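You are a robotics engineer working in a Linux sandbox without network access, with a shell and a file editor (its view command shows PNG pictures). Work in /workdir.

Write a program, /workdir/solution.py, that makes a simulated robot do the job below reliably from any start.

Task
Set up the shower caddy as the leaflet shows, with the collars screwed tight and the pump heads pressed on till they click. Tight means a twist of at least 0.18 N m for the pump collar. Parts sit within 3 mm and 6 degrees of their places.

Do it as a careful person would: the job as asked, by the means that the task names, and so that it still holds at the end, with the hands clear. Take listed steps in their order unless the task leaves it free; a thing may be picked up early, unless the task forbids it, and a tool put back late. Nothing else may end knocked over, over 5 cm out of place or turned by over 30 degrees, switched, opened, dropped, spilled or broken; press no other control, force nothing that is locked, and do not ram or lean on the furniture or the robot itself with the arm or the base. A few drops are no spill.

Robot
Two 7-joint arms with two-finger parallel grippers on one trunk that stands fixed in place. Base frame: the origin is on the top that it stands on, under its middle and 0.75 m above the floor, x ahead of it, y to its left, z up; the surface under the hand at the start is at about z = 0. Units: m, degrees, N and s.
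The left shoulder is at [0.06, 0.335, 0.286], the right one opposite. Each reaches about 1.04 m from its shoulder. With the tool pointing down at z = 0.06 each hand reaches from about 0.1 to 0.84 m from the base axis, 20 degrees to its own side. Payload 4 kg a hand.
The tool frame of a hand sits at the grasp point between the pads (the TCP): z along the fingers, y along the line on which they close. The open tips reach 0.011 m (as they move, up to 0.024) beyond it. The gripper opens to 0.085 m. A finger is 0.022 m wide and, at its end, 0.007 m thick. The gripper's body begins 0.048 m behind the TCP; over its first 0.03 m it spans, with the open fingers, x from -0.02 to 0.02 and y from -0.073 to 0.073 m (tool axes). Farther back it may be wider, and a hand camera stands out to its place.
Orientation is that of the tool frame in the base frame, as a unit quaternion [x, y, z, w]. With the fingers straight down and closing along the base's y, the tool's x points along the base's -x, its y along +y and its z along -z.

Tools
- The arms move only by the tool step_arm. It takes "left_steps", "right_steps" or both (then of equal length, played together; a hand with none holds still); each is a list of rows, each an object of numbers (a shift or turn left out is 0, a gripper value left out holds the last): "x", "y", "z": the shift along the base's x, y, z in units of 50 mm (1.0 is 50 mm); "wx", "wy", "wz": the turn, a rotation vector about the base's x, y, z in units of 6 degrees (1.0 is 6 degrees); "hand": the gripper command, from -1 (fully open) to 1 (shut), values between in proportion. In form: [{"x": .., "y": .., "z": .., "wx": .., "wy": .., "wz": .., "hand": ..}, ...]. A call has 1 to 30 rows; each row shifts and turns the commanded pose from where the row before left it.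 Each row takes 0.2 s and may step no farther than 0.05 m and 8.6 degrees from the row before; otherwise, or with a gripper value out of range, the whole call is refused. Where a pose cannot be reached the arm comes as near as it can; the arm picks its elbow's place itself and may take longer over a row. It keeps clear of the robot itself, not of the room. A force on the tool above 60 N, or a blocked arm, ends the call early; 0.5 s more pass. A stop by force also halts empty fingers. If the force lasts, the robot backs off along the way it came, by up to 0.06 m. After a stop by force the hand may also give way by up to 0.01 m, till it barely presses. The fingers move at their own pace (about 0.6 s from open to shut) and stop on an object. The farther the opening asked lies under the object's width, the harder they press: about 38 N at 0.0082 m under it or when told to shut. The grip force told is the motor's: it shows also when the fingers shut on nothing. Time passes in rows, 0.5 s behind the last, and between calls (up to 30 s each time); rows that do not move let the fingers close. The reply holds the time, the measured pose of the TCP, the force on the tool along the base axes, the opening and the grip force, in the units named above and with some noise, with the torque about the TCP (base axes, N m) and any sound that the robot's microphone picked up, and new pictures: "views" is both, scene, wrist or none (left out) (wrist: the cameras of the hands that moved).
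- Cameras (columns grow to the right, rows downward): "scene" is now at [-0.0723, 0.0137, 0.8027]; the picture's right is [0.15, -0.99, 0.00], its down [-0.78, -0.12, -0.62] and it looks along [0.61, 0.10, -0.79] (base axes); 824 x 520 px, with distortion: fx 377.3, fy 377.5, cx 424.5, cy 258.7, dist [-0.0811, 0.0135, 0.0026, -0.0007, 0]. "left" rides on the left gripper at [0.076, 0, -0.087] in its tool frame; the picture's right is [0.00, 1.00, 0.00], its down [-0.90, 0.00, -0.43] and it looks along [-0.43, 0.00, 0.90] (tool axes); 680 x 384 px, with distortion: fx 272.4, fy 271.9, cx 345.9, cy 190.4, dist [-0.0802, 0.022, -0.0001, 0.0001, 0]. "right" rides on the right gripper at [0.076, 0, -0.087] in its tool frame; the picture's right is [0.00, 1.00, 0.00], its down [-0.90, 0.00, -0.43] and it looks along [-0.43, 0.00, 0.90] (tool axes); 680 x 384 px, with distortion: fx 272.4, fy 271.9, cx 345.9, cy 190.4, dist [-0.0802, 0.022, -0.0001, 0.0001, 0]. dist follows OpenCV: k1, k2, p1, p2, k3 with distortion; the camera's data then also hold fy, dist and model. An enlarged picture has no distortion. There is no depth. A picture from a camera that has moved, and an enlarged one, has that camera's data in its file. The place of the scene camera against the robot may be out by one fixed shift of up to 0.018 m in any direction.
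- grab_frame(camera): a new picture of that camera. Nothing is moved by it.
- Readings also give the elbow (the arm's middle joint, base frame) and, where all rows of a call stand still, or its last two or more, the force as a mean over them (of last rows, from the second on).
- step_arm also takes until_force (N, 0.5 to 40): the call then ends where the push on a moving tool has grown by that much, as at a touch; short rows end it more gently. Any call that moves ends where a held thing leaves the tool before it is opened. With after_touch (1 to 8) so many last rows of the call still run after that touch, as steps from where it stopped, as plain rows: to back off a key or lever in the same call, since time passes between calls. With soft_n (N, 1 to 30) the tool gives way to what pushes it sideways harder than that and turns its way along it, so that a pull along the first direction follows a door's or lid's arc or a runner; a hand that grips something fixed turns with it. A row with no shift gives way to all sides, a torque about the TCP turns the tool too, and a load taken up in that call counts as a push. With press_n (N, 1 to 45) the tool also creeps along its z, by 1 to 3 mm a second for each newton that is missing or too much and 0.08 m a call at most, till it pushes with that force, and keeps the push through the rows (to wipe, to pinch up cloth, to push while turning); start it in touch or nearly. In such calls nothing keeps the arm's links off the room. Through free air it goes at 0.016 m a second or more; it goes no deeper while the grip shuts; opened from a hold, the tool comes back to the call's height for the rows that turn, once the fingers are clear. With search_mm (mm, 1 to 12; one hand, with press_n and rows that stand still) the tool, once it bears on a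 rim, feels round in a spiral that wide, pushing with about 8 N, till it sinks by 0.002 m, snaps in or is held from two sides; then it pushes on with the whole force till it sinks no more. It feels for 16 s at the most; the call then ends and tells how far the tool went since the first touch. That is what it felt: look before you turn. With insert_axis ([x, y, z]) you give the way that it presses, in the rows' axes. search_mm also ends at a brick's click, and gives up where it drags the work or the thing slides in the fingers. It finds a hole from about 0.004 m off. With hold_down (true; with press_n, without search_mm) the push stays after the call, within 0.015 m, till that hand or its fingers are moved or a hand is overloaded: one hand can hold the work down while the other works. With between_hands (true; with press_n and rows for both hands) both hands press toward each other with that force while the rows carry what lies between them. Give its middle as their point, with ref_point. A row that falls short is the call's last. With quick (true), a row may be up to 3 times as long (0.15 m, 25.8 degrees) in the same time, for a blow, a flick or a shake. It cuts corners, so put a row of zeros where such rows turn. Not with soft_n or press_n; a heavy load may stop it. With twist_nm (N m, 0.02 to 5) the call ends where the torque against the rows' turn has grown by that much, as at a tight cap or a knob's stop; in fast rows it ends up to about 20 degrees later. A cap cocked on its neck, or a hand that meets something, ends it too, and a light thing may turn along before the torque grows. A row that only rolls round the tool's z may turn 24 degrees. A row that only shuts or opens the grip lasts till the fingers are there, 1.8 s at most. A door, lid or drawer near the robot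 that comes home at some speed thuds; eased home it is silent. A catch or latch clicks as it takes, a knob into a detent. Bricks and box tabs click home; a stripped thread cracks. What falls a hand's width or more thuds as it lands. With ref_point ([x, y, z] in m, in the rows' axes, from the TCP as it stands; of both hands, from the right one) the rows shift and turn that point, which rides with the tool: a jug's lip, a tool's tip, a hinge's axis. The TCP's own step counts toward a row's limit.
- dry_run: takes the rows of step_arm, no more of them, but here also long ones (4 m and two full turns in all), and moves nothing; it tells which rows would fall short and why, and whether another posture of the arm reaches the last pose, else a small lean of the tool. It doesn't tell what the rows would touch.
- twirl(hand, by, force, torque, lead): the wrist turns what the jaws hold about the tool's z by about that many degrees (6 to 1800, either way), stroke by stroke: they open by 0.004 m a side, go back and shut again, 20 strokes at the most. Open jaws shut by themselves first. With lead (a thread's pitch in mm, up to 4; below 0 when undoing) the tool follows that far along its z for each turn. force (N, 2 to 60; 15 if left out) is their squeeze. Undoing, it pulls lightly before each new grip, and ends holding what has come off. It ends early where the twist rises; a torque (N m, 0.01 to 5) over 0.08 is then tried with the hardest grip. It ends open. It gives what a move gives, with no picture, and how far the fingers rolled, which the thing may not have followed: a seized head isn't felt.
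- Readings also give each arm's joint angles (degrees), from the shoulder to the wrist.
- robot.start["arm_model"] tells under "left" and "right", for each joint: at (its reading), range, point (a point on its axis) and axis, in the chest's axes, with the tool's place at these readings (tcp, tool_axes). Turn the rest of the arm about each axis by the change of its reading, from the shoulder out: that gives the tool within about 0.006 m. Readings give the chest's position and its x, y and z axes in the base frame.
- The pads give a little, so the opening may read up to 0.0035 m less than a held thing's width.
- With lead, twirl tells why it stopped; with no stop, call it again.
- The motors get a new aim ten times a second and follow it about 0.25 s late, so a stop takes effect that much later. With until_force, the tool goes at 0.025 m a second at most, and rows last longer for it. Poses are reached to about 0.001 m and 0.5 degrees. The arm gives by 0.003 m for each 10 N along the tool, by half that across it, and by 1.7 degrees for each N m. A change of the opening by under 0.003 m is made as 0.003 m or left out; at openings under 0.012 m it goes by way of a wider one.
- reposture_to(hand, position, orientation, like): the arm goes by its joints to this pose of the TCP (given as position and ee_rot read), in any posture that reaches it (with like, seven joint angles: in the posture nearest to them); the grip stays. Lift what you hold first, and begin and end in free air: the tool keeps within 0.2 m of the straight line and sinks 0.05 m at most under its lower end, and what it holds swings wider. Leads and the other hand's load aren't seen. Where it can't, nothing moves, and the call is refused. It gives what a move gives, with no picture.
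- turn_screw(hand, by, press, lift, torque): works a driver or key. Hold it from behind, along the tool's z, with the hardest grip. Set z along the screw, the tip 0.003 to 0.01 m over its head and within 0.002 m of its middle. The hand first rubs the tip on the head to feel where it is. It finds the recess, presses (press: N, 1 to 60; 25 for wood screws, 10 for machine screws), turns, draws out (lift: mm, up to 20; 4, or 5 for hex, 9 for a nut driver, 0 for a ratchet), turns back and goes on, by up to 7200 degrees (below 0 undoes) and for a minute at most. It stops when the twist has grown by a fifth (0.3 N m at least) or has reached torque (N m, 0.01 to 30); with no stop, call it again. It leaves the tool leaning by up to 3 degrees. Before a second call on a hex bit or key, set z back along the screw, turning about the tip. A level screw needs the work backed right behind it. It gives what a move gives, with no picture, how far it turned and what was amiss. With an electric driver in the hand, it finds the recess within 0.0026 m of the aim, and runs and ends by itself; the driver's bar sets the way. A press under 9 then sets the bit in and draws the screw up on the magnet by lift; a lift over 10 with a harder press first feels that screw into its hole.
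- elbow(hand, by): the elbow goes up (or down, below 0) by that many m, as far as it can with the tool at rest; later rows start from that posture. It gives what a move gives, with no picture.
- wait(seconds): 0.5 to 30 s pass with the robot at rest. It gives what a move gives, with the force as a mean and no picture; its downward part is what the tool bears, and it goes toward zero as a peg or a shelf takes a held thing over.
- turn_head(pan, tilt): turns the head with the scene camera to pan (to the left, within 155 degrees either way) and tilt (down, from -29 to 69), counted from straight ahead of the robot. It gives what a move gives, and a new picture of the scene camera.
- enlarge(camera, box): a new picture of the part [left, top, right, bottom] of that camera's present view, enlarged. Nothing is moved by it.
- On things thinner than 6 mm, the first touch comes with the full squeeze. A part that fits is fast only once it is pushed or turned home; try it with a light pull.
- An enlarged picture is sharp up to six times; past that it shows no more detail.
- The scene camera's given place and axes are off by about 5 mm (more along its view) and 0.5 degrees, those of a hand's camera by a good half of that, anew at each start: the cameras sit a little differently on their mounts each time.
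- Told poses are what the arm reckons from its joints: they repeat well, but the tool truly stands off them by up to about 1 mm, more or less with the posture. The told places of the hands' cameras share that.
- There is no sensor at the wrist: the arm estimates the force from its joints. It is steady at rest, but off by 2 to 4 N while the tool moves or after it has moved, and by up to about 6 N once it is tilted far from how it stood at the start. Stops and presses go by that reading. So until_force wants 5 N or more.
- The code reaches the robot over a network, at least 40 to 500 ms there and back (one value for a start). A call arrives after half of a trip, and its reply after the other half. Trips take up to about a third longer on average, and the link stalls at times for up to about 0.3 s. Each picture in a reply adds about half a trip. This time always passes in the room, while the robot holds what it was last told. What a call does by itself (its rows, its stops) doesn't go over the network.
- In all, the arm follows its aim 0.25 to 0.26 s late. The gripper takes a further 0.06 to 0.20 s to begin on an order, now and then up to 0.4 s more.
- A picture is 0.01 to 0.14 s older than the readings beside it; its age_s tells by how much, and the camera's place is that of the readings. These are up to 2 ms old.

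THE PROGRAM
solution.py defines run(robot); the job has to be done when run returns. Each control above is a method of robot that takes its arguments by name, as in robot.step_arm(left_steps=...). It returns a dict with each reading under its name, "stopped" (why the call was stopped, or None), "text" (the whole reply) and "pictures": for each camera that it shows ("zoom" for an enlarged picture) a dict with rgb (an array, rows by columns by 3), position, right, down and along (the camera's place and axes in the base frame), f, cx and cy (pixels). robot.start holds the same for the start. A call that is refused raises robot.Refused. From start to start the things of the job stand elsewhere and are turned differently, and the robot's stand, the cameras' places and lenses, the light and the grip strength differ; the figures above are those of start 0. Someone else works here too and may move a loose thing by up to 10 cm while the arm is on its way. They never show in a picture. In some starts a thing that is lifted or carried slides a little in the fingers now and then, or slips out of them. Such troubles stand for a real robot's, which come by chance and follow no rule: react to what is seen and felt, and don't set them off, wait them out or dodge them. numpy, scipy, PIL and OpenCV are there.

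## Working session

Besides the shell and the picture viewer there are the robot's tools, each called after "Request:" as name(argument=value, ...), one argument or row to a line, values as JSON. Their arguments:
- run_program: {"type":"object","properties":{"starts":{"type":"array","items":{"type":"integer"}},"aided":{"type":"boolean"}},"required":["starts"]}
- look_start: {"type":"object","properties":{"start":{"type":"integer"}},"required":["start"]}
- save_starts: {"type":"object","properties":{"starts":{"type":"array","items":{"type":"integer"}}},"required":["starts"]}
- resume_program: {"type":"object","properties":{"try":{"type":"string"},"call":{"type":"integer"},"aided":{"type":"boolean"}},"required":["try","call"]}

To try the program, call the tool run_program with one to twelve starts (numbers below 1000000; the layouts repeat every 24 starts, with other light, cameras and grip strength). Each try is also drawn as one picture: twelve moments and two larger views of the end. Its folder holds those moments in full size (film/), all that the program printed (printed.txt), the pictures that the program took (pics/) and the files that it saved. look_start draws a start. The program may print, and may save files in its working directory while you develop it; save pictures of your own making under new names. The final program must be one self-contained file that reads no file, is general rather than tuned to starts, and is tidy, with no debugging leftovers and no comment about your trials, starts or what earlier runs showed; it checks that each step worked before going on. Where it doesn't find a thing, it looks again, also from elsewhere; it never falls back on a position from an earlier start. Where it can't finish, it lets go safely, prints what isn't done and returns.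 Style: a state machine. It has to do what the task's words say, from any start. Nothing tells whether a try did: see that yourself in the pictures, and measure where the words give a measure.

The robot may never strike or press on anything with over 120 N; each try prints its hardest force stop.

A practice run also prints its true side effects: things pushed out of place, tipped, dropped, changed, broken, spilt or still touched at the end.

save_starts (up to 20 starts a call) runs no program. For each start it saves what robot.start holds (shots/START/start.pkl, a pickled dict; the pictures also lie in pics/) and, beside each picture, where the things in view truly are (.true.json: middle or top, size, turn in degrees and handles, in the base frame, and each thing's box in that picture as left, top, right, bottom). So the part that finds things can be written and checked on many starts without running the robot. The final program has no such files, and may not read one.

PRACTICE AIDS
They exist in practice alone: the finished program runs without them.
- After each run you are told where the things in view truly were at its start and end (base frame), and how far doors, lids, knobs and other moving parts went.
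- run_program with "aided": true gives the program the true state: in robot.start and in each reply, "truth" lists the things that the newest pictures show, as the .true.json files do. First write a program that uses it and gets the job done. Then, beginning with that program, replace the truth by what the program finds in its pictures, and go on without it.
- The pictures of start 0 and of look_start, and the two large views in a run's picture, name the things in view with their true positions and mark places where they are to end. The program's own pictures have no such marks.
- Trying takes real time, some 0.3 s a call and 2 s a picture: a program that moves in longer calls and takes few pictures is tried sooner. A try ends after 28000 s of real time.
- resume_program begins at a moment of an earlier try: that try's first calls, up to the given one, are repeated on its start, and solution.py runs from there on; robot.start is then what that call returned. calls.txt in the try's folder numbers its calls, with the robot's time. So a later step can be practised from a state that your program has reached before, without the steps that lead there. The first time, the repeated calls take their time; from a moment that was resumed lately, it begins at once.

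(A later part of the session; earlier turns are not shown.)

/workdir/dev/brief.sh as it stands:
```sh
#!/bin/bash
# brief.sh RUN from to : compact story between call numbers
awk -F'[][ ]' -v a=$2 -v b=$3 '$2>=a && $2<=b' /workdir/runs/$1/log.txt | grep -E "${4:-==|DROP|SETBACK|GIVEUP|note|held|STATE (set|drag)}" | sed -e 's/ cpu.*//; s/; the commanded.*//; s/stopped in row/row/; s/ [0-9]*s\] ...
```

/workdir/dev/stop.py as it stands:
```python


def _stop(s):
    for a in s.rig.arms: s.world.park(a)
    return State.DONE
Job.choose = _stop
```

Request:
run_program(
  starts=[33,57],
  aided=true,
)

```text
start 33: the program ran to its end; ended at 416 s after 206 calls; force stops 0; side effects: none; picture: runs/033_start33/film.png
truly, at the start (base frame, m): shower caddy middle [0.481, -0.153, 0.015], turned 59.0 degrees; refill bottle middle [0.607, -0.424, 0.068], turned -137.0 degrees; pump tube middle [0.422, 0.114, 0.084], turned 83.0 degrees; name plate middle [0.481, -0.395, 0.021], turned 88.0 degrees; refill bottle middle [0.406, -0.392, 0.068], turned 88.0 degrees; pump tube middle [0.422, 0.189, 0.084], turned 96.0 degrees; name plate middle [0.476, -0.545, 0.021], turned 88.0 degrees; refill bottle middle [0.395, -0.573, 0.068], turned 119.0 degrees; pump tube middle [0.422, 0.264, 0.084], turned 101.0 degrees; name plate middle [0.479, -0.47, 0.021], turned 88.0 degrees; drip dish middle [0.543, -0.592, 0.022], turned 176.0 degrees; soap grid middle [0.626, -0.517, 0.02], turned 172.0 degrees; olive soap middle [0.525, -0.386, 0.023], turned 176.0 degrees; hand brush middle [0.473, 0.167, 0.021], turned 5.0 degrees; pump collar middle [0.616, 0.29, 0.019], turned -33.0 degrees; pump head middle [0.558, 0.112, 0.032], turned 81.0 degrees
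truly, at the end (base frame, m): shower caddy middle [0.481, -0.153, 0.015], turned 59.0 degrees; refill bottle middle [0.607, -0.424, 0.068], turned -137.0 degrees; pump tube middle [0.422, 0.114, 0.084], turned 83.0 degrees; name plate middle [0.481, -0.395, 0.021], turned 88.0 degrees; refill bottle middle [0.406, -0.392, 0.068], turned 88.0 degrees; pump tube middle [0.422, 0.189, 0.084], turned 96.0 degrees; name plate middle [0.476, -0.545, 0.021], turned 88.0 degrees; refill bottle middle [0.395, -0.573, 0.068], turned 119.0 degrees; pump tube middle [0.422, 0.264, 0.084], turned 101.0 degrees; name plate middle [0.479, -0.47, 0.021], turned 88.0 degrees; drip dish middle [0.543, -0.592, 0.022], turned 176.0 degrees; soap grid middle [0.626, -0.517, 0.02], turned 172.0 degrees; olive soap middle [0.525, -0.386, 0.023], turned 176.0 degrees; hand brush middle [0.473, 0.167, 0.021], turned 5.0 degrees; pump collar middle [0.616, 0.29, 0.019], turned -33.0 degrees; pump head middle [0.558, 0.112, 0.032], turned 81.0 degrees
not done: teal bottle, purple bottle, orange bottle, tube, tube, tube, collar, collar, collar, head, head, head, teal plate, purple plate, orange plate, dish, grid, soap, brush

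start 57: the program ran to its end; ended at 529 s after 242 calls; force stops 0; side effects: none; picture: runs/033_start57/film.png
truly, at the start (base frame, m): shower caddy middle [0.481, -0.153, 0.015], turned 59.0 degrees; refill bottle middle [0.607, -0.424, 0.068], turned -137.0 degrees; pump tube middle [0.422, 0.114, 0.084], turned 83.0 degrees; name plate middle [0.481, -0.395, 0.021], turned 88.0 degrees; refill bottle middle [0.406, -0.392, 0.068], turned 88.0 degrees; pump tube middle [0.422, 0.189, 0.084], turned 96.0 degrees; name plate middle [0.476, -0.545, 0.021], turned 88.0 degrees; refill bottle middle [0.395, -0.573, 0.068], turned 119.0 degrees; pump tube middle [0.422, 0.264, 0.084], turned 101.0 degrees; name plate middle [0.479, -0.47, 0.021], turned 88.0 degrees; drip dish middle [0.543, -0.592, 0.022], turned 176.0 degrees; soap grid middle [0.626, -0.517, 0.02], turned 172.0 degrees; olive soap middle [0.525, -0.386, 0.023], turned 176.0 degrees; hand brush middle [0.473, 0.167, 0.021], turned 5.0 degrees; pump collar middle [0.616, 0.29, 0.019], turned -33.0 degrees; pump head middle [0.558, 0.112, 0.032], turned 81.0 degrees
truly, at the end (base frame, m): shower caddy middle [0.481, -0.153, 0.015], turned 59.0 degrees; refill bottle middle [0.607, -0.424, 0.068], turned -137.0 degrees; pump tube middle [0.422, 0.114, 0.084], turned 83.0 degrees; name plate middle [0.481, -0.395, 0.021], turned 88.0 degrees; refill bottle middle [0.406, -0.392, 0.068], turned 88.0 degrees; pump tube middle [0.422, 0.189, 0.084], turned 96.0 degrees; name plate middle [0.476, -0.545, 0.021], turned 88.0 degrees; refill bottle middle [0.395, -0.573, 0.068], turned 119.0 degrees; pump tube middle [0.422, 0.264, 0.084], turned 101.0 degrees; name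 plate middle [0.479, -0.47, 0.021], turned 88.0 degrees; drip dish middle [0.543, -0.592, 0.022], turned 176.0 degrees; soap grid middle [0.626, -0.517, 0.02], turned 172.0 degrees; olive soap middle [0.525, -0.386, 0.023], turned 176.0 degrees; hand brush middle [0.473, 0.167, 0.021], turned 5.0 degrees; pump collar middle [0.616, 0.29, 0.019], turned -33.0 degrees; pump head middle [0.558, 0.112, 0.032], turned 81.0 degrees
not done: teal bottle, purple bottle, orange bottle, tube, tube, tube, collar, collar, collar, head, head, head, teal plate, purple plate, orange plate, dish, grid, soap, brush
```

```bash
cd /workdir; for s in 33 57; do dev/brief.sh 033_start$s 0 999 "leaflet|SETBACK|STATE|SOUGHT|  step |grip|feel|note collar.*p0.[4-9]" 170; done
```

```text
[0] STATE survey
[27] fixfind leaflet [316.7,157.4,207.8] y-154.5 t103.1 p0.73 2s
[42] fixture leaflet [316.7,157.4,207.8] y-154.5 t103.1 
[42] note collar [615.0,291.5,10.0] y85.7 t0.0 p0.58 c0.88 s3.59 TRUE[1.0,-1.5,-0.2] t0 y-33.0
[42] note collar [479.7,282.0,10.0] y-71.8 t0.0 p0.57 c0.94 s3.04
[53] fixture leaflet [316.7,157.4,207.8] y-154.5 t103.1 
[53] STATE take_stock
[60] note collar [431.7,-365.7,46.2] y-72.4 t54.0 p0.62 c-0.07 s0.95
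[74] note collar [372.5,-388.0,26.9] y87.8 t57.4 p0.40 c0.00 s0.35
[78] note collar [568.9,112.2,22.6] y167.2 t74.6 p0.40 c0.13 s0.56
[87] note collar [373.0,-388.1,26.4] y122.9 t57.2 p0.42 c0.00 s0.35
[101] note collar [374.1,-389.3,25.2] y56.5 t54.5 p0.42 c-0.05 s0.35
[148] note collar [96.4,101.7,9.3] y-67.4 t97.9 p0.41 c0.14 s0.14
[154] SOUGHT collar False 177s
[154] STATE uncover
[156] feel met=False tool [421.1,-17.8,107.8] y-35.1 t110.5 part F[1.3,-3.6,0.6]
[157] grip 0 w=0.0027
[158] step 4 [410.9,-23.6,131.5] y-24.9 t109.6 F [ 0.8 -3.2 -0.8] M [-0.13 0.35 -0.18] w 0.0032
[159] step 5 [370.6,-42.0,132.0] y-24.4 t109.5 F [ 1.2 -2.5 0.1] M [-0.12 0.5 -0.26] w 0.0032
[160] step 7 [387.9,-34.4,89.9] y-41.5 t109.8 F [ 0.1 -2.6 0.4] M [-0.06 0.58 -0.08] w 0.0032
[161] grip 0.025 w=0.0248
[170] sight leaflet #[166,168,170] d[-0.1,1.0,-0.9] r[-0.9,0.0,0.1] p0.60 (0.57:1.1/0.61:1.6/0.60:1.2) c0.65
[170] STATE take_stock
[176] note collar [456.7,-376.0,37.7] y58.4 t138.4 p0.42 c0.17 s0.72
[185] note collar [505.5,-556.1,25.7] y-144.9 t48.1 p0.52 c0.23 s0.78
[205] note collar [429.0,-386.6,60.9] y77.7 t90.7 p0.49 c0.87 s0.87
[205] SOUGHT collar True 55s
[0] STATE survey
[27] fixfind leaflet [318.0,156.2,206.8] y-152.8 t102.7 p0.73 2s
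[42] fixture leaflet [318.0,156.2,206.8] y-152.8 t102.7 
[42] note collar [616.1,290.9,9.8] y158.6 t0.0 p0.62 c0.72 s3.21 TRUE[-0.1,-0.9,-0.1] t0 y-33.0
[42] note collar [480.1,281.8,9.8] y108.9 t0.0 p0.60 c0.95 s3.06
[42] note collar [430.9,-789.9,12.3] y-12.2 t56.3 p0.40 c0.87 s1.36
[54] fixture leaflet [318.0,156.2,206.8] y-152.8 t102.7 
[54] STATE take_stock
[63] SOUGHT brush True 8s
[111] note collar [505.2,-558.1,26.1] y7.8 t48.0 p0.45 c-0.08 s0.64
[118] note collar [525.6,-571.1,28.2] y152.3 t131.1 p0.41 c0.06 s0.00
[146] note collar [491.5,-572.0,25.5] y116.1 t136.2 p0.40 c-0.31 s0.29
[159] SOUGHT collar False 177s
[159] STATE uncover
[162] feel met=False tool [254.2,351.3,110.2] y56.1 t97.7 part F[0.7,2.2,3.8]
[163] grip 0 w=0.0029
[164] step 5 [242.4,346.2,136.4] y46.5 t97.2 F [2.1 2. 1.2] M [ 1.04 0.62 -0.15] w 0.0029
[165] step 5 [202.7,327.4,135.9] y45.8 t96.9 F [1.8 2.6 3.1] M [ 0.85 0.67 -0.14] w 0.0029
[166] step 7 [219.9,335.4,92.9] y64.2 t97.2 F [0.8 1.4 3.2] M [ 0.35 0.29 -0.16] w 0.0029
[167] grip 0.025 w=0.0247
[177] sight leaflet #[172,174,177] d[-0.5,1.0,-0.9] r[-0.2,-0.2,0.2] p0.57 (0.49:1.1/0.50:1.6/0.70:1.3) c0.66
[177] STATE take_stock
[183] note collar [506.9,-557.5,24.3] y-119.1 t48.6 p0.49 c0.17 s0.64
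[188] note collar [510.2,-561.0,20.3] y-132.2 t48.3 p0.40 c-0.13 s0.35
[201] note collar [523.4,-565.3,-4.5] y71.2 t5.5 p0.40 c0.19 s0.36
[217] note collar [480.0,-540.0,16.4] y133.1 t107.9 p0.40 c-0.03 s0.09
[223] note collar [661.4,-722.5,28.4] y120.3 t134.0 p0.49 c-0.93 s0.56
[231] note collar [330.6,187.9,0.0] y159.3 t0.0 p0.55 c0.93 s2.00
[239] note collar [330.7,188.1,0.0] y40.9 t0.0 p0.58 c0.92 s3.05
[239] SOUGHT collar True 133s
```

```bash
cd /workdir && cat runs/02[1349]*/log.txt runs/03*/log.txt 2>/dev/null | grep -B1 "SOUGHT.*True" | grep note | sed -E 's/.*note ([a-z]+ )?([a-z]+) \[([^]]*)\].* t([0-9.]+) p(0\.[0-9]+) c(-?[0-9.]+) s(-?[0-9.]+)( TRUE)?.*/\2 s\7 p\5 c\6 t\4 \8/' | sort -k1,1 -k2,2 | awk '{if(c[$1]++<7) printf "%s | ", $0; if(c[$1]==7) print ""}'; echo; echo SURVEY; for r in runs/02[349]* runs/03[01]*; do awk '/==/{exit} /note/{print}' $r/log.txt; done | sed -E 's/.*note ([a-z]+ )?([a-z]+) \[([^]]*)\].* t([0-9.]+) p(0\.[0-9]+) c(-?[0-9.]+) s(-?[0-9.]+)( TRUE)?.*/\2 s\7 p\5 c\6 t\4 \8/' | sort -k1,1 -k2,2 | awk '{if(c[$1]++<6) printf "%s | ", $0; if(c[$1]==6) print ""}'
```

```text
bottle s1.59 p0.75 c0.34 t90.0  TRUE | bottle s1.62 p0.75 c0.30 t90.0  TRUE | bottle s1.63 p0.83 c0.48 t90.0  TRUE | bottle s1.64 p0.83 c0.55 t90.0  TRUE | bottle s1.65 p0.85 c0.56 t90.0  TRUE | bottle s1.80 p0.77 c0.41 t90.0  TRUE | bottle s1.97 p0.71 c0.67 t0.8  TRUE | 
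brush s1.45 p0.57 c0.59 t0.0  TRUE | brush s1.61 p0.64 c0.48 t90.0  TRUE | brush s1.97 p0.61 c0.43 t90.0  TRUE | collar s0.87 p0.49 c0.87 t90.7  | collar s1.27 p0.72 c-0.00 t35.7  | collar s2.09 p0.68 c0.67 t0.0  | collar s2.11 p0.67 c0.68 t0.0  | collar s2.25 p0.62 c0.84 t0.0  | collar s2.29 p0.60 c0.80 t0.0  TRUE | collar s2.47 p0.65 c0.91 t0.0  | 
dish s3.07 p0.63 c0.68 t0.0  TRUE | dish s3.87 p0.84 c0.46 t0.0  TRUE | dish s4.20 p0.81 c0.70 t14.7  TRUE | grid s2.67 p0.64 c0.54 t0.0  TRUE | grid s2.80 p0.73 c0.53 t0.2  TRUE | grid s2.82 p0.64 c0.53 t0.0  TRUE | grid s2.87 p0.61 c0.55 t0.0  TRUE | grid s2.90 p0.75 c0.55 t0.0  TRUE | grid s3.01 p0.61 c0.56 t0.0  TRUE | grid s3.03 p0.69 c0.56 t0.0  TRUE | 
head s0.43 p0.70 c-0.15 t2.0  | head s0.58 p0.65 c0.46 t54.3  TRUE | head s0.88 p0.47 c0.48 t59.2  | head s0.92 p0.50 c0.54 t72.8  | head s0.94 p0.58 c0.41 t13.2  | head s1.22 p0.42 c0.46 t18.9  | head s1.92 p0.75 c0.01 t81.0  | 
plate s1.35 p0.77 c0.19 t17.6  TRUE | plate s2.08 p0.74 c0.60 t0.2  TRUE | plate s2.12 p0.71 c0.67 t0.4  TRUE | plate s2.27 p0.59 c0.43 t0.0  TRUE | plate s2.45 p0.66 c0.55 t19.5  TRUE | plate s2.46 p0.66 c0.53 t20.5  TRUE | plate s2.47 p0.67 c0.55 t20.7  TRUE | 
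soap s2.13 p0.69 c-0.17 t18.1  TRUE | soap s2.81 p0.67 c0.13 t17.0  TRUE | soap s3.84 p0.56 c0.83 t0.0  TRUE | soap s4.30 p0.60 c0.84 t0.0  TRUE | soap s4.37 p0.62 c0.75 t0.0  TRUE | tube s0.98 p0.62 c0.09 t0.4  TRUE | tube s2.67 p0.67 c0.45 t84.9  TRUE | 
SURVEY
bottle s0.25 p0.26 c-0.09 t16.2  | bottle s0.61 p0.52 c0.37 t110.1  | bottle s0.98 p0.87 c0.42 t90.0  TRUE | bottle s1.36 p0.40 c0.51 t12.4  TRUE | bottle s1.94 p0.77 c0.39 t26.4  TRUE | bottle s1.96 p0.74 c0.38 t17.1  TRUE | 
brush s0.25 p0.39 c-0.33 t0.0  | brush s1.22 p0.53 c0.31 t0.0  TRUE | brush s1.29 p0.49 c0.10 t0.0  TRUE | brush s1.32 p0.57 c0.31 t0.0  TRUE | brush s1.60 p0.52 c0.40 t0.0  TRUE | brush s1.64 p0.58 c0.42 t0.0  TRUE | 
collar s1.96 p0.63 c0.52 t27.2  TRUE | collar s2.02 p0.67 c0.36 t0.0  | collar s2.11 p0.54 c0.94 t0.0  | collar s2.13 p0.46 c0.90 t0.0  | collar s2.14 p0.54 c0.56 t28.6  | collar s2.19 p0.47 c0.46 t23.1  | 
dish s0.85 p0.25 c0.51 t63.1  | dish s1.23 p0.28 c0.33 t97.4  | dish s1.52 p0.67 c0.82 t21.1  | dish s1.92 p0.77 c0.40 t0.1  TRUE | dish s3.32 p0.71 c0.42 t0.0  TRUE | dish s3.60 p0.72 c0.41 t12.2  TRUE | 
grid s0.51 p0.25 c-0.08 t3.2  | grid s0.57 p0.26 c-0.18 t22.4  | grid s2.78 p0.62 c0.41 t0.0  TRUE | grid s2.93 p0.63 c0.52 t0.0  TRUE | grid s2.99 p0.70 c0.58 t0.0  TRUE | grid s3.07 p0.67 c0.56 t0.0  TRUE | 
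soap s2.53 p0.66 c0.06 t17.6  TRUE | soap s2.96 p0.70 c0.44 t20.3  TRUE | soap s3.28 p0.53 c0.73 t0.0  TRUE | soap s3.41 p0.57 c0.66 t17.4  TRUE | soap s3.67 p0.62 c0.74 t17.4  TRUE | soap s3.69 p0.54 c0.77 t0.0  TRUE | 
```

```bash
cd /workdir; wc -l src/*; cat build.sh
```

```text
   285 src/a_geometry.py
   294 src/b_models.py
   281 src/c_vision.py
   395 src/d_search.py
   186 src/e_robot.py
   510 src/f_planning.py
   342 src/g_world.py
   581 src/h_job.py
  2874 total
#!/bin/bash
# ./build.sh final | dev [extra.py]
cd /workdir
if [ "$1" = final ]; then cat src/*.py > solution.py; else cat src/*.py $2 dev/hook.py > solution.py; fi
python3 -m py_compile solution.py && wc -l solution.py
```

```bash
cd /workdir; cat src/g_world.py
```

```text
# -------------------------------------------------- what is known of the table

CEILING = Solids(frame((0.5, 0, 0.135)), (0.9, 0.9, 0.135), [False])  # over all things, till the tall ones are known
MEMORY = 22  # how many pictures a search keeps


def levelled(pose, height):
    return frame(np.r_[pose[:2, 3], height], turn(Z, heading(pose[:3, 0])))


class World:
    """The things on the table, and the ways and looks that keep them known."""

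    def __init__(self, rig, parts):
        self.rig, self.parts = rig, parts
        self.caddy = Thing("caddy", caddy_shape(), UPRIGHT)
        self.rack = Thing("rack", rack_shape(), UPRIGHT)
        self.tray = Thing("tray", tray_shape(), UPRIGHT)
        self.leaflet = Thing("leaflet", leaflet_shape(), np.array([np.eye(3), turn(Y, -99.5)]))
        self.tub = Thing("tub", tub_shape(), UPRIGHT)
        self.fixtures = [self.caddy, self.rack, self.tray, self.leaflet, self.tub]
        self.placed = []  # the parts that ride with the caddy
        self.views = []  # pictures taken since anything was last moved
        self.unknown, self.table = CEILING, None
        self.first_view = None  # the scene before anything was touched

    def others(self, *things):
        return [thing for thing in self.fixtures + self.parts if thing.pose is not None and thing not in things]

    def obstacles(self, *without):
        return solids_of(self.others(*without)) + self.unknown + self.rig.body

    def space(self, arm, *without):
        """The room that an arm has once the other is parked."""
        other = self.rig.other(arm)
        return Space(arm, self.obstacles(*without) + other.solids_at(other.home))

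    def move_caddy(self, pose):
        for part in self.placed:
            part.pose = pose @ inverse(self.caddy.pose) @ part.pose
        self.caddy.pose = pose

    def park(self, arm):
        if arm.parked:
            return
        if not self.travel(arm, arm.home, tries=200):
            if arm.load or arm.feel(raised(arm.tool, max(0.38 - arm.tool[2, 3], MM)), Z):
                raise Setback(f"the {arm.name} arm has no clear way back")
            arm.reposture(arm.home)
        elif np.abs(arm.joints - arm.kinematics.solve(arm.home)[0]).max() > 25:
            with contextlib.suppress(arm.robot.Refused):
                arm.reposture(arm.home)

    def park_both(self):
        for arm in sorted(self.rig.arms, key=lambda arm: (bool(arm.load), arm.tool[2, 3])):
            self.park(arm)

    def travel(self, arm, goal, opening=None, tries=40):
        """Go to a pose round all known things; the other arm parks if it is idle. False if there is no way."""
        other = self.rig.other(arm)
        if goal is not arm.home and not other.load:
            self.park(other)
        if opening and abs(opening - arm.width) > 3 * MM and self.space(arm).room(arm.tool[None], opening) < 1:
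            self.park(arm)  # the fingers have no room to open or shut where they are
        arm.raise_elbow(0.02)
        load = apply(arm.hold, arm.load.shape.cloud) if arm.load else np.zeros((0, 3))
        space = Space(arm, self.obstacles(arm.load) + other.solids)
        route = plan_route(space, arm.tool, arm.joints, goal, opening or arm.opening, load, tries)
        if route:
            for poses in route.legs or [[]]:
                arm.follow(poses, opening)
                arm.raise_elbow(0.04)
        return bool(route)

    def look(self, middle, radius, distance, slants, arms=None, probes=None, variety=0.0, ignore=()):
        """Add a picture of a place from a new side."""
        probes = dome(middle, 0.4 * radius) if probes is None else probes
        taken = [view.pose for view in self.views if norm(view.eye - middle) < 1.3 * distance
                 and view.contains(view.project(probes)[0]).mean() > 0.7]
        arms = arms or [arm for arm in self.rig.arms if arm.load] or self.rig.arms
        busy = sum((arm.solids for arm in self.rig.arms if arm.load and arm not in arms), Solids())
        hiders = solids_of(self.others(*ignore)) + self.rig.body + busy
        options = (viewpoints(arm, self.space(arm, arm.load) + busy.grown(0.02), hiders, middle, probes, distance, slants,
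                              taken, variety) for arm in arms)
        for _, arm, tool in itertools.islice(heapq.merge(*options, key=lambda option: option[0]), 8):
            if self.travel(arm, tool, None if arm.load else OPEN, tries=10):
                self.views.append(self.rig.shoot(arm, dome(middle, radius)))
                return

    def find_fixture(self, thing, views, count, rejected=()):
        """The best finding of a fixture on the table, clear of the others and of some rejected places, or None."""
        others, clear = self.others(thing), 0.35 * np.ptp(thing.shape.hull[:, :2], axis=0).min()

        def barred(points):
            taken = (solids_of(others).distances(points * (1, 1, 0)) < clear).any(0)
            return taken | close_to(points, rejected, clear) | (self.table.inset(points) < 0.02)

        return find(thing, views, others, self.table, count, barred, [] if thing.last is None else [thing.last])

    def place_flat_fixtures(self, views, count):
        for thing in self.fixtures:
            thing.lose()
        for thing in self.fixtures[:3]:
            finding = self.find_fixture(thing, views, count)
            if finding is None:
                raise Setback(f"the {thing.name} is not to be seen")
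            thing.pose = finding.pose

    def place_obstacle(self, thing, overview, enough):
        """Try the likely places of a thing in turn, with a hand's look at each, till its edges fit well enough."""
        findings, rejected = [], []
        for attempt in range(8):
            finding = self.find_fixture(thing, self.views + [overview], 8, rejected)
            if finding is None:
                break
            findings.append(finding)
            if finding.support > enough:
                break
            middle = apply(finding.pose, thing.shape.middle)
            if attempt % 2:
                rejected.append(middle)
            else:
                self.look(middle, thing.shape.radius + 0.08, 0.48, (3, 15, 28, 40))
        if not findings:
            raise Setback(f"the {thing.name} is not to be seen")
        thing.pose = max(findings, key=lambda finding: finding.support).pose

    def calibrate(self, views, hiders=Solids(), **options):
        flat = self.fixtures[:3]
        for thing, pose in zip(flat, calibrate([(t.shape, t.pose) for t in flat], views, hiders, **options)):
            thing.pose = pose

    def survey_fixtures(self):
        """Find the caddy, the boards and what else stands about, and correct the cameras' mounts by them."""
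        rig, flat = self.rig, self.fixtures[:3]
        self.views, self.unknown, overview = [], CEILING, rig.overview()
        self.tray.shape = tray_shape(stocked=True)
        rig.scene.balance([overview], RANDOM.uniform((0.1, -0.55, 0), (0.7, 0.55, 0), (6000, 3)))
        self.table = Table(overview)
        self.place_flat_fixtures([overview], 5)
        rough = [thing.middle * (1, 1, 0) + 0.03 * Z for thing in flat]
        first_guess, glances = self.caddy.pose, [rig.glance(dome(place, 0.19)) for place in rough]
        glances += [rig.shoot(arm, dome(arm.kinematics.shoulder * (2, 1.5, 0), 0.3)) for arm in rig.arms]
        for arm, board in zip(rig.arms, sorted(rough[1:], key=lambda place: -place[1])):
            for place, slants in ((rough[0], (3, 12, 22)), (board, (3, 12, 22)), (board, (25, 33)), (board, (25, 33))):
                self.look(place, 0.17, 0.48, slants, [arm], ignore=flat)
            arm.camera.balance([view for view in self.views if view.camera is arm.camera], self.table.bare)
        self.place_flat_fixtures(self.views, 4)
        self.calibrate(self.views)
        rig.scene.mount[:3, 3] += overview.told[:3, :3].T @ (self.caddy.pose - first_guess)[:3, 3]
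        self.calibrate(self.views + [overview], reaches=(16, 12, 8, 5, 3))
        self.views += glances
        self.calibrate(self.views)
        self.table, self.first_view = Table(overview), overview
        self.place_obstacle(self.leaflet, overview, 0.55)
        self.place_obstacle(self.tub, overview, SURE)
        for thing in flat:
            search = Search(thing, self.views, Surroundings(thing.shape, self.others(thing)), thing.middle, 0.01)
            if search.polished(thing.pose).support < 0.5:
                raise Setback(f"the {thing.name} is not where it seemed to be")
        self.unknown = Solids(frame((0.5, 0, 0.08)), (0.9, 0.9, 0.08), [False])
        for arm in rig.arms[::-1]:
            for _ in range(3):
                self.look(self.caddy.middle, 0.17, 0.32, (10, 22, 33), [arm], variety=3, ignore=flat)
        self.calibrate(self.views)
        self.tray.shape = tray_shape()

    def survey_parts(self):
        """Note where the parts are: those with holders by their holders, the others by their looks."""
        holders = {"tube": [self.rack.pose @ at(0, y, 116) for y in (-75, 0, 75)],
                   "head": [self.rack.pose @ at(125, y, 22) for y in (-75, 0, 75)]}
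        slots = [self.tray.pose @ at(0, y, 4, 90) for y in (-75, 0, 75)]
        for part in self.parts:
            if part.name in holders:
                part.pose, part.sure = holders[part.name].pop(), True
            elif part.name.endswith("plate"):
                around = Surroundings(part.shape, self.others())
                findings = [Search(part, self.views, around, apply(slot, part.shape.middle), 0.005).judge(slot)
                            for slot in slots]
                part.pose, part.sure = max(findings, key=lambda finding: finding.colour).pose, True
        for part in sorted(self.parts, key=lambda part: (part.name == "collar", -part.shape.radius)):
            if part.pose is None:
                self.note(part, find(part, self.views, self.others(), self.table, 8))
        self.unknown = Solids()
        self.first_view.robot += solids_of(self.parts)  # these hide what lay behind them
        for arm in self.rig.arms:
            for x in (-80, 100):
                self.look(apply(self.caddy.pose, np.array([x, 0, CADDY_TOP]) * MM), 0.11, 0.2, (10, 22, 33), [arm],
                          variety=3, ignore=[self.caddy])
        self.calibrate(self.views, solids_of(self.others(*self.fixtures[:3])), reaches=(3, 2, 1.5, 1.5))

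    def review(self):
        """Start afresh with the scene camera's pictures of the caddy and the boards, the arms out of the way."""
        self.park_both()
        self.views = [self.rig.glance(dome(thing.middle, 0.19)) for thing in self.fixtures[:3]]
        self.track_caddy(self.views)

    def track_caddy(self, views):
        """Follow the caddy's small shifts. It counts as having slid farther only where that fits clearly better."""
        caddy = self.caddy
        near = self.sight(caddy, views, (1.5, 1.5, 0.5, 0.1, 0.1, 0.5))
        far = self.sight(caddy, views, (5, 5, 0.5, 0.1, 0.1, 2), [near.pose @ at(x) for x in (-18, -12, -6, 6, 12, 18)])
        finding = far if far.support > near.support + 0.08 else near
        if finding.support < 0.3 and finding.seen > 0.03:
            self.relocate_caddy()
            raise Setback("the caddy is not where it was")
        self.move_caddy(levelled(finding.pose, 0))

    def relocate_caddy(self):
        """Find the caddy anew, with all that it holds."""
        self.views, riders = [], [self.caddy, *self.placed]
        self.unknown = Solids(frame(self.caddy.middle), (0.27, 0.27, 0.16), [True])
        try:
            for slants in ((3, 12, 22), (22, 33), (22, 33)):
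                self.look(self.caddy.middle, 0.27, 0.45, slants, ignore=riders)
        finally:
            self.unknown = Solids()
        finding = find(self.caddy, self.views, self.others(*riders), self.table, 4)
        if finding is None or finding.support < 0.2:
            raise Setback("the caddy is not to be seen")
        self.move_caddy(levelled(finding.pose, 0))

    def note(self, part, finding):
        plausible = finding is not None and finding.plausible
        part.pose = finding.pose if plausible else None
        part.sure = plausible and finding.support > SURE

    def examine(self, part):
        """Look at a supposed part closely from two sides, and from a third if need be, and find its pose anew."""
        middle, radius, poses = part.middle, part.shape.radius, [part.pose]
        self.look(middle, 1.3 * radius + 0.015, 0.22 + radius, (3, 12, 22, 33), ignore=[part])
        for slants in ((22, 33, 45), (22, 33, 45, 55)):
            self.look(middle, 1.3 * radius + 0.015, 0.22 + radius, slants, ignore=[part])
            self.views.append(self.rig.glance(dome(middle, 1.3 * radius)))
            search = Search(part, self.views, Surroundings(part.shape, self.others(part)), middle, max(0.25 * radius, 0.008))
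            poses += [search.best(poses[-1:]).pose] + [search.best(heed=heed).pose for heed in (1, 0.4, 0.1)]
            finding = max(map(search.polished, poses), key=lambda finding: finding.merit)
            if not finding.plausible or finding.support > SURE + 0.13:
                break
            poses = [finding.pose]
        self.note(part, finding)

    def unseen(self, hints):
        """Points of the table that no picture shows, with how likely a lost part is to lie at each."""
        grid = np.array(list(itertools.product(spaced(0.05, 1.0, 0.02), spaced(-0.8, 0.8, 0.02), [0.02, 0.045])))
        solids = solids_of(self.others()) + self.rig.body
        grid = grid[(self.table.inset(grid) > 0) & (solids.distances(grid).min(0) > 0.005)]
        worth = np.max([np.exp(-norm((grid - hint)[:, :2]) / 0.12) for hint in hints], 0)
        for view in self.views:
            pixels, depths = view.project(grid)
            shown = view.contains(pixels, 10) & (view.focal[0] / depths > 600)
            shown[shown] = ~(solids + view.robot).hide(view.eye, grid[shown])
            worth[shown] *= 0.1
        return grid, worth

    def explore(self, hints):
        """Look at the likeliest stretch of the table that has not been seen."""
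        grid, worth = self.unseen(hints)
        near = norm(grid[:, None] - grid[np.argsort(-worth)[:150]]) < 0.11
        best = near[:, (worth @ near).argmax()]
        probes = grid[RANDOM.choice(np.flatnonzero(best), 40, p=worth[best] / worth[best].sum())]
        self.look(probes.mean(0), 0.18, 0.38, (3, 15, 28, 42), probes=probes)
        self.views = self.views[-MEMORY:] + [self.rig.glance(dome(probes.mean(0), 0.2))]

    def seek(self, part, seats):
        """Make sure of a missing or doubtful part: where it was, where it may have fallen, then where no one looked."""
        if part.pose is not None:
            self.examine(part)
            if part.sure:
                return True
        part.pose, rejected = None, []
        self.park_both()
        if part.last is None:
            hints, guesses, still = [self.rack.middle, self.tray.middle], [], nowhere
        else:
            hints, guesses = [part.last[:3, 3] * (1, 1, 0)], [part.last, *seats]
            still = unchanged(self.first_view, self.rig.overview(), solids_of(self.others()))
        self.views += [self.rig.glance(dome(hint, 0.2)) for hint in hints]

        def barred(points):
            return still(points) | close_to(points, rejected, 0.02)

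        for _ in range(10):
            self.note(part, find(part, self.views, self.others(), self.table, 6, barred, guesses))
            if part.pose is not None:
                rejected.append(part.middle)
                self.examine(part)
                if part.sure:
                    return True
            part.pose = None
            self.explore(hints)
        return False

    def sight(self, thing, views, doubt, starts=None, axes=None, reaches=(4, 2.5, 1.5, 1.2)):
        """The best fit of a thing to some pictures, starting from where it should be or from each of some poses."""
        shape, around = thing.shape, Surroundings(thing.shape, self.others(thing))
        trials = [(thing.pose, reaches[-2:])] + [(start, reaches) for start in ([thing.pose] if starts is None else starts)]
        poses = [refine(shape, start, views, around.solids, doubt, steps, axes) for start, steps in trials]
        (support, seen), pose = max(((edge_support(shape, pose, views, around.solids), pose) for pose in poses),
                                    key=lambda pair: pair[0])
        finding = Search(thing, views, around, apply(pose, shape.middle), 0.002).judge(pose)
        return replace(finding, support=support, seen=seen)

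    def check_way_up(self, part, views):
        """Catch a part that has been taken for its likeness on its head."""
        if upset_odds(part.shape, part.pose, views, solids_of(self.others(part))) > UPSET:
            part.pose = part.pose @ part.shape.upset
            for arm in self.rig.arms:
                if arm.load:
                    arm.hold = inverse(arm.tool) @ part.pose
            raise Setback("it is the other way up")

    def fit_load(self, arm, views, wobble):
        """How the load sits in the fingers. It counts as having slid only where that fits clearly better."""
        part, axes, play = arm.load, arm.tool[:3, :3], (3, 0.4 + wobble / 10, 3, wobble, 5, wobble)
        firm = self.sight(part, views, np.full(6, 0.3), axes=axes, reaches=(2, 1.5, 1.2))
        slides = np.array([(x, 0, z, 0, tilt, 0) for x, z, tilt in
                           itertools.product((-6, 0, 6), (-6, 0, 5, 10, 16), (-8, 0, 8))])
        slides = slides + RANDOM.normal(size=slides.shape) * (0, 0, 0, wobble, 0, wobble / 2)
        pad = at(z=tip_reach(arm.opening) / MM - 8)
        starts = arm.tool @ nudged(pad, slides * np.repeat([MM, np.radians(1)], 3)) @ inverse(pad) @ arm.hold
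        loose = self.sight(part, views, play, [part.pose, *starts], axes)
        loose = self.sight(part, views, play, [loose.pose], axes, (2, 1.5, 1.2))
        return loose if loose.support > firm.support + 0.06 else firm

    def sight_load(self, arm, views, wobble, wary):
        """Measure the load in the fingers; in any doubt the other hand's camera looks at it too, from two sides."""
        part, other = arm.load, self.rig.other(arm)
        finding, cloud, radius = self.fit_load(arm, views, wobble), apply(part.pose, part.shape.cloud), part.shape.radius
        if wary or finding.support < SURE + 0.05 or norm(apply(finding.pose, part.shape.cloud) - cloud).max() > 3 * MM:
            views = self.views = list(views)
            for _ in range(2):
                self.look(part.middle, 1.2 * radius + 0.02, 0.24 + radius, (45, 60, 72), [other], thinned(cloud, 30),
                          ignore=[part])
            self.park(other)
            finding = self.fit_load(arm, views, wobble)
        part.pose, arm.hold = finding.pose, inverse(arm.tool) @ finding.pose
        if finding.support > SURE:
            self.check_way_up(part, views)
        return finding
```

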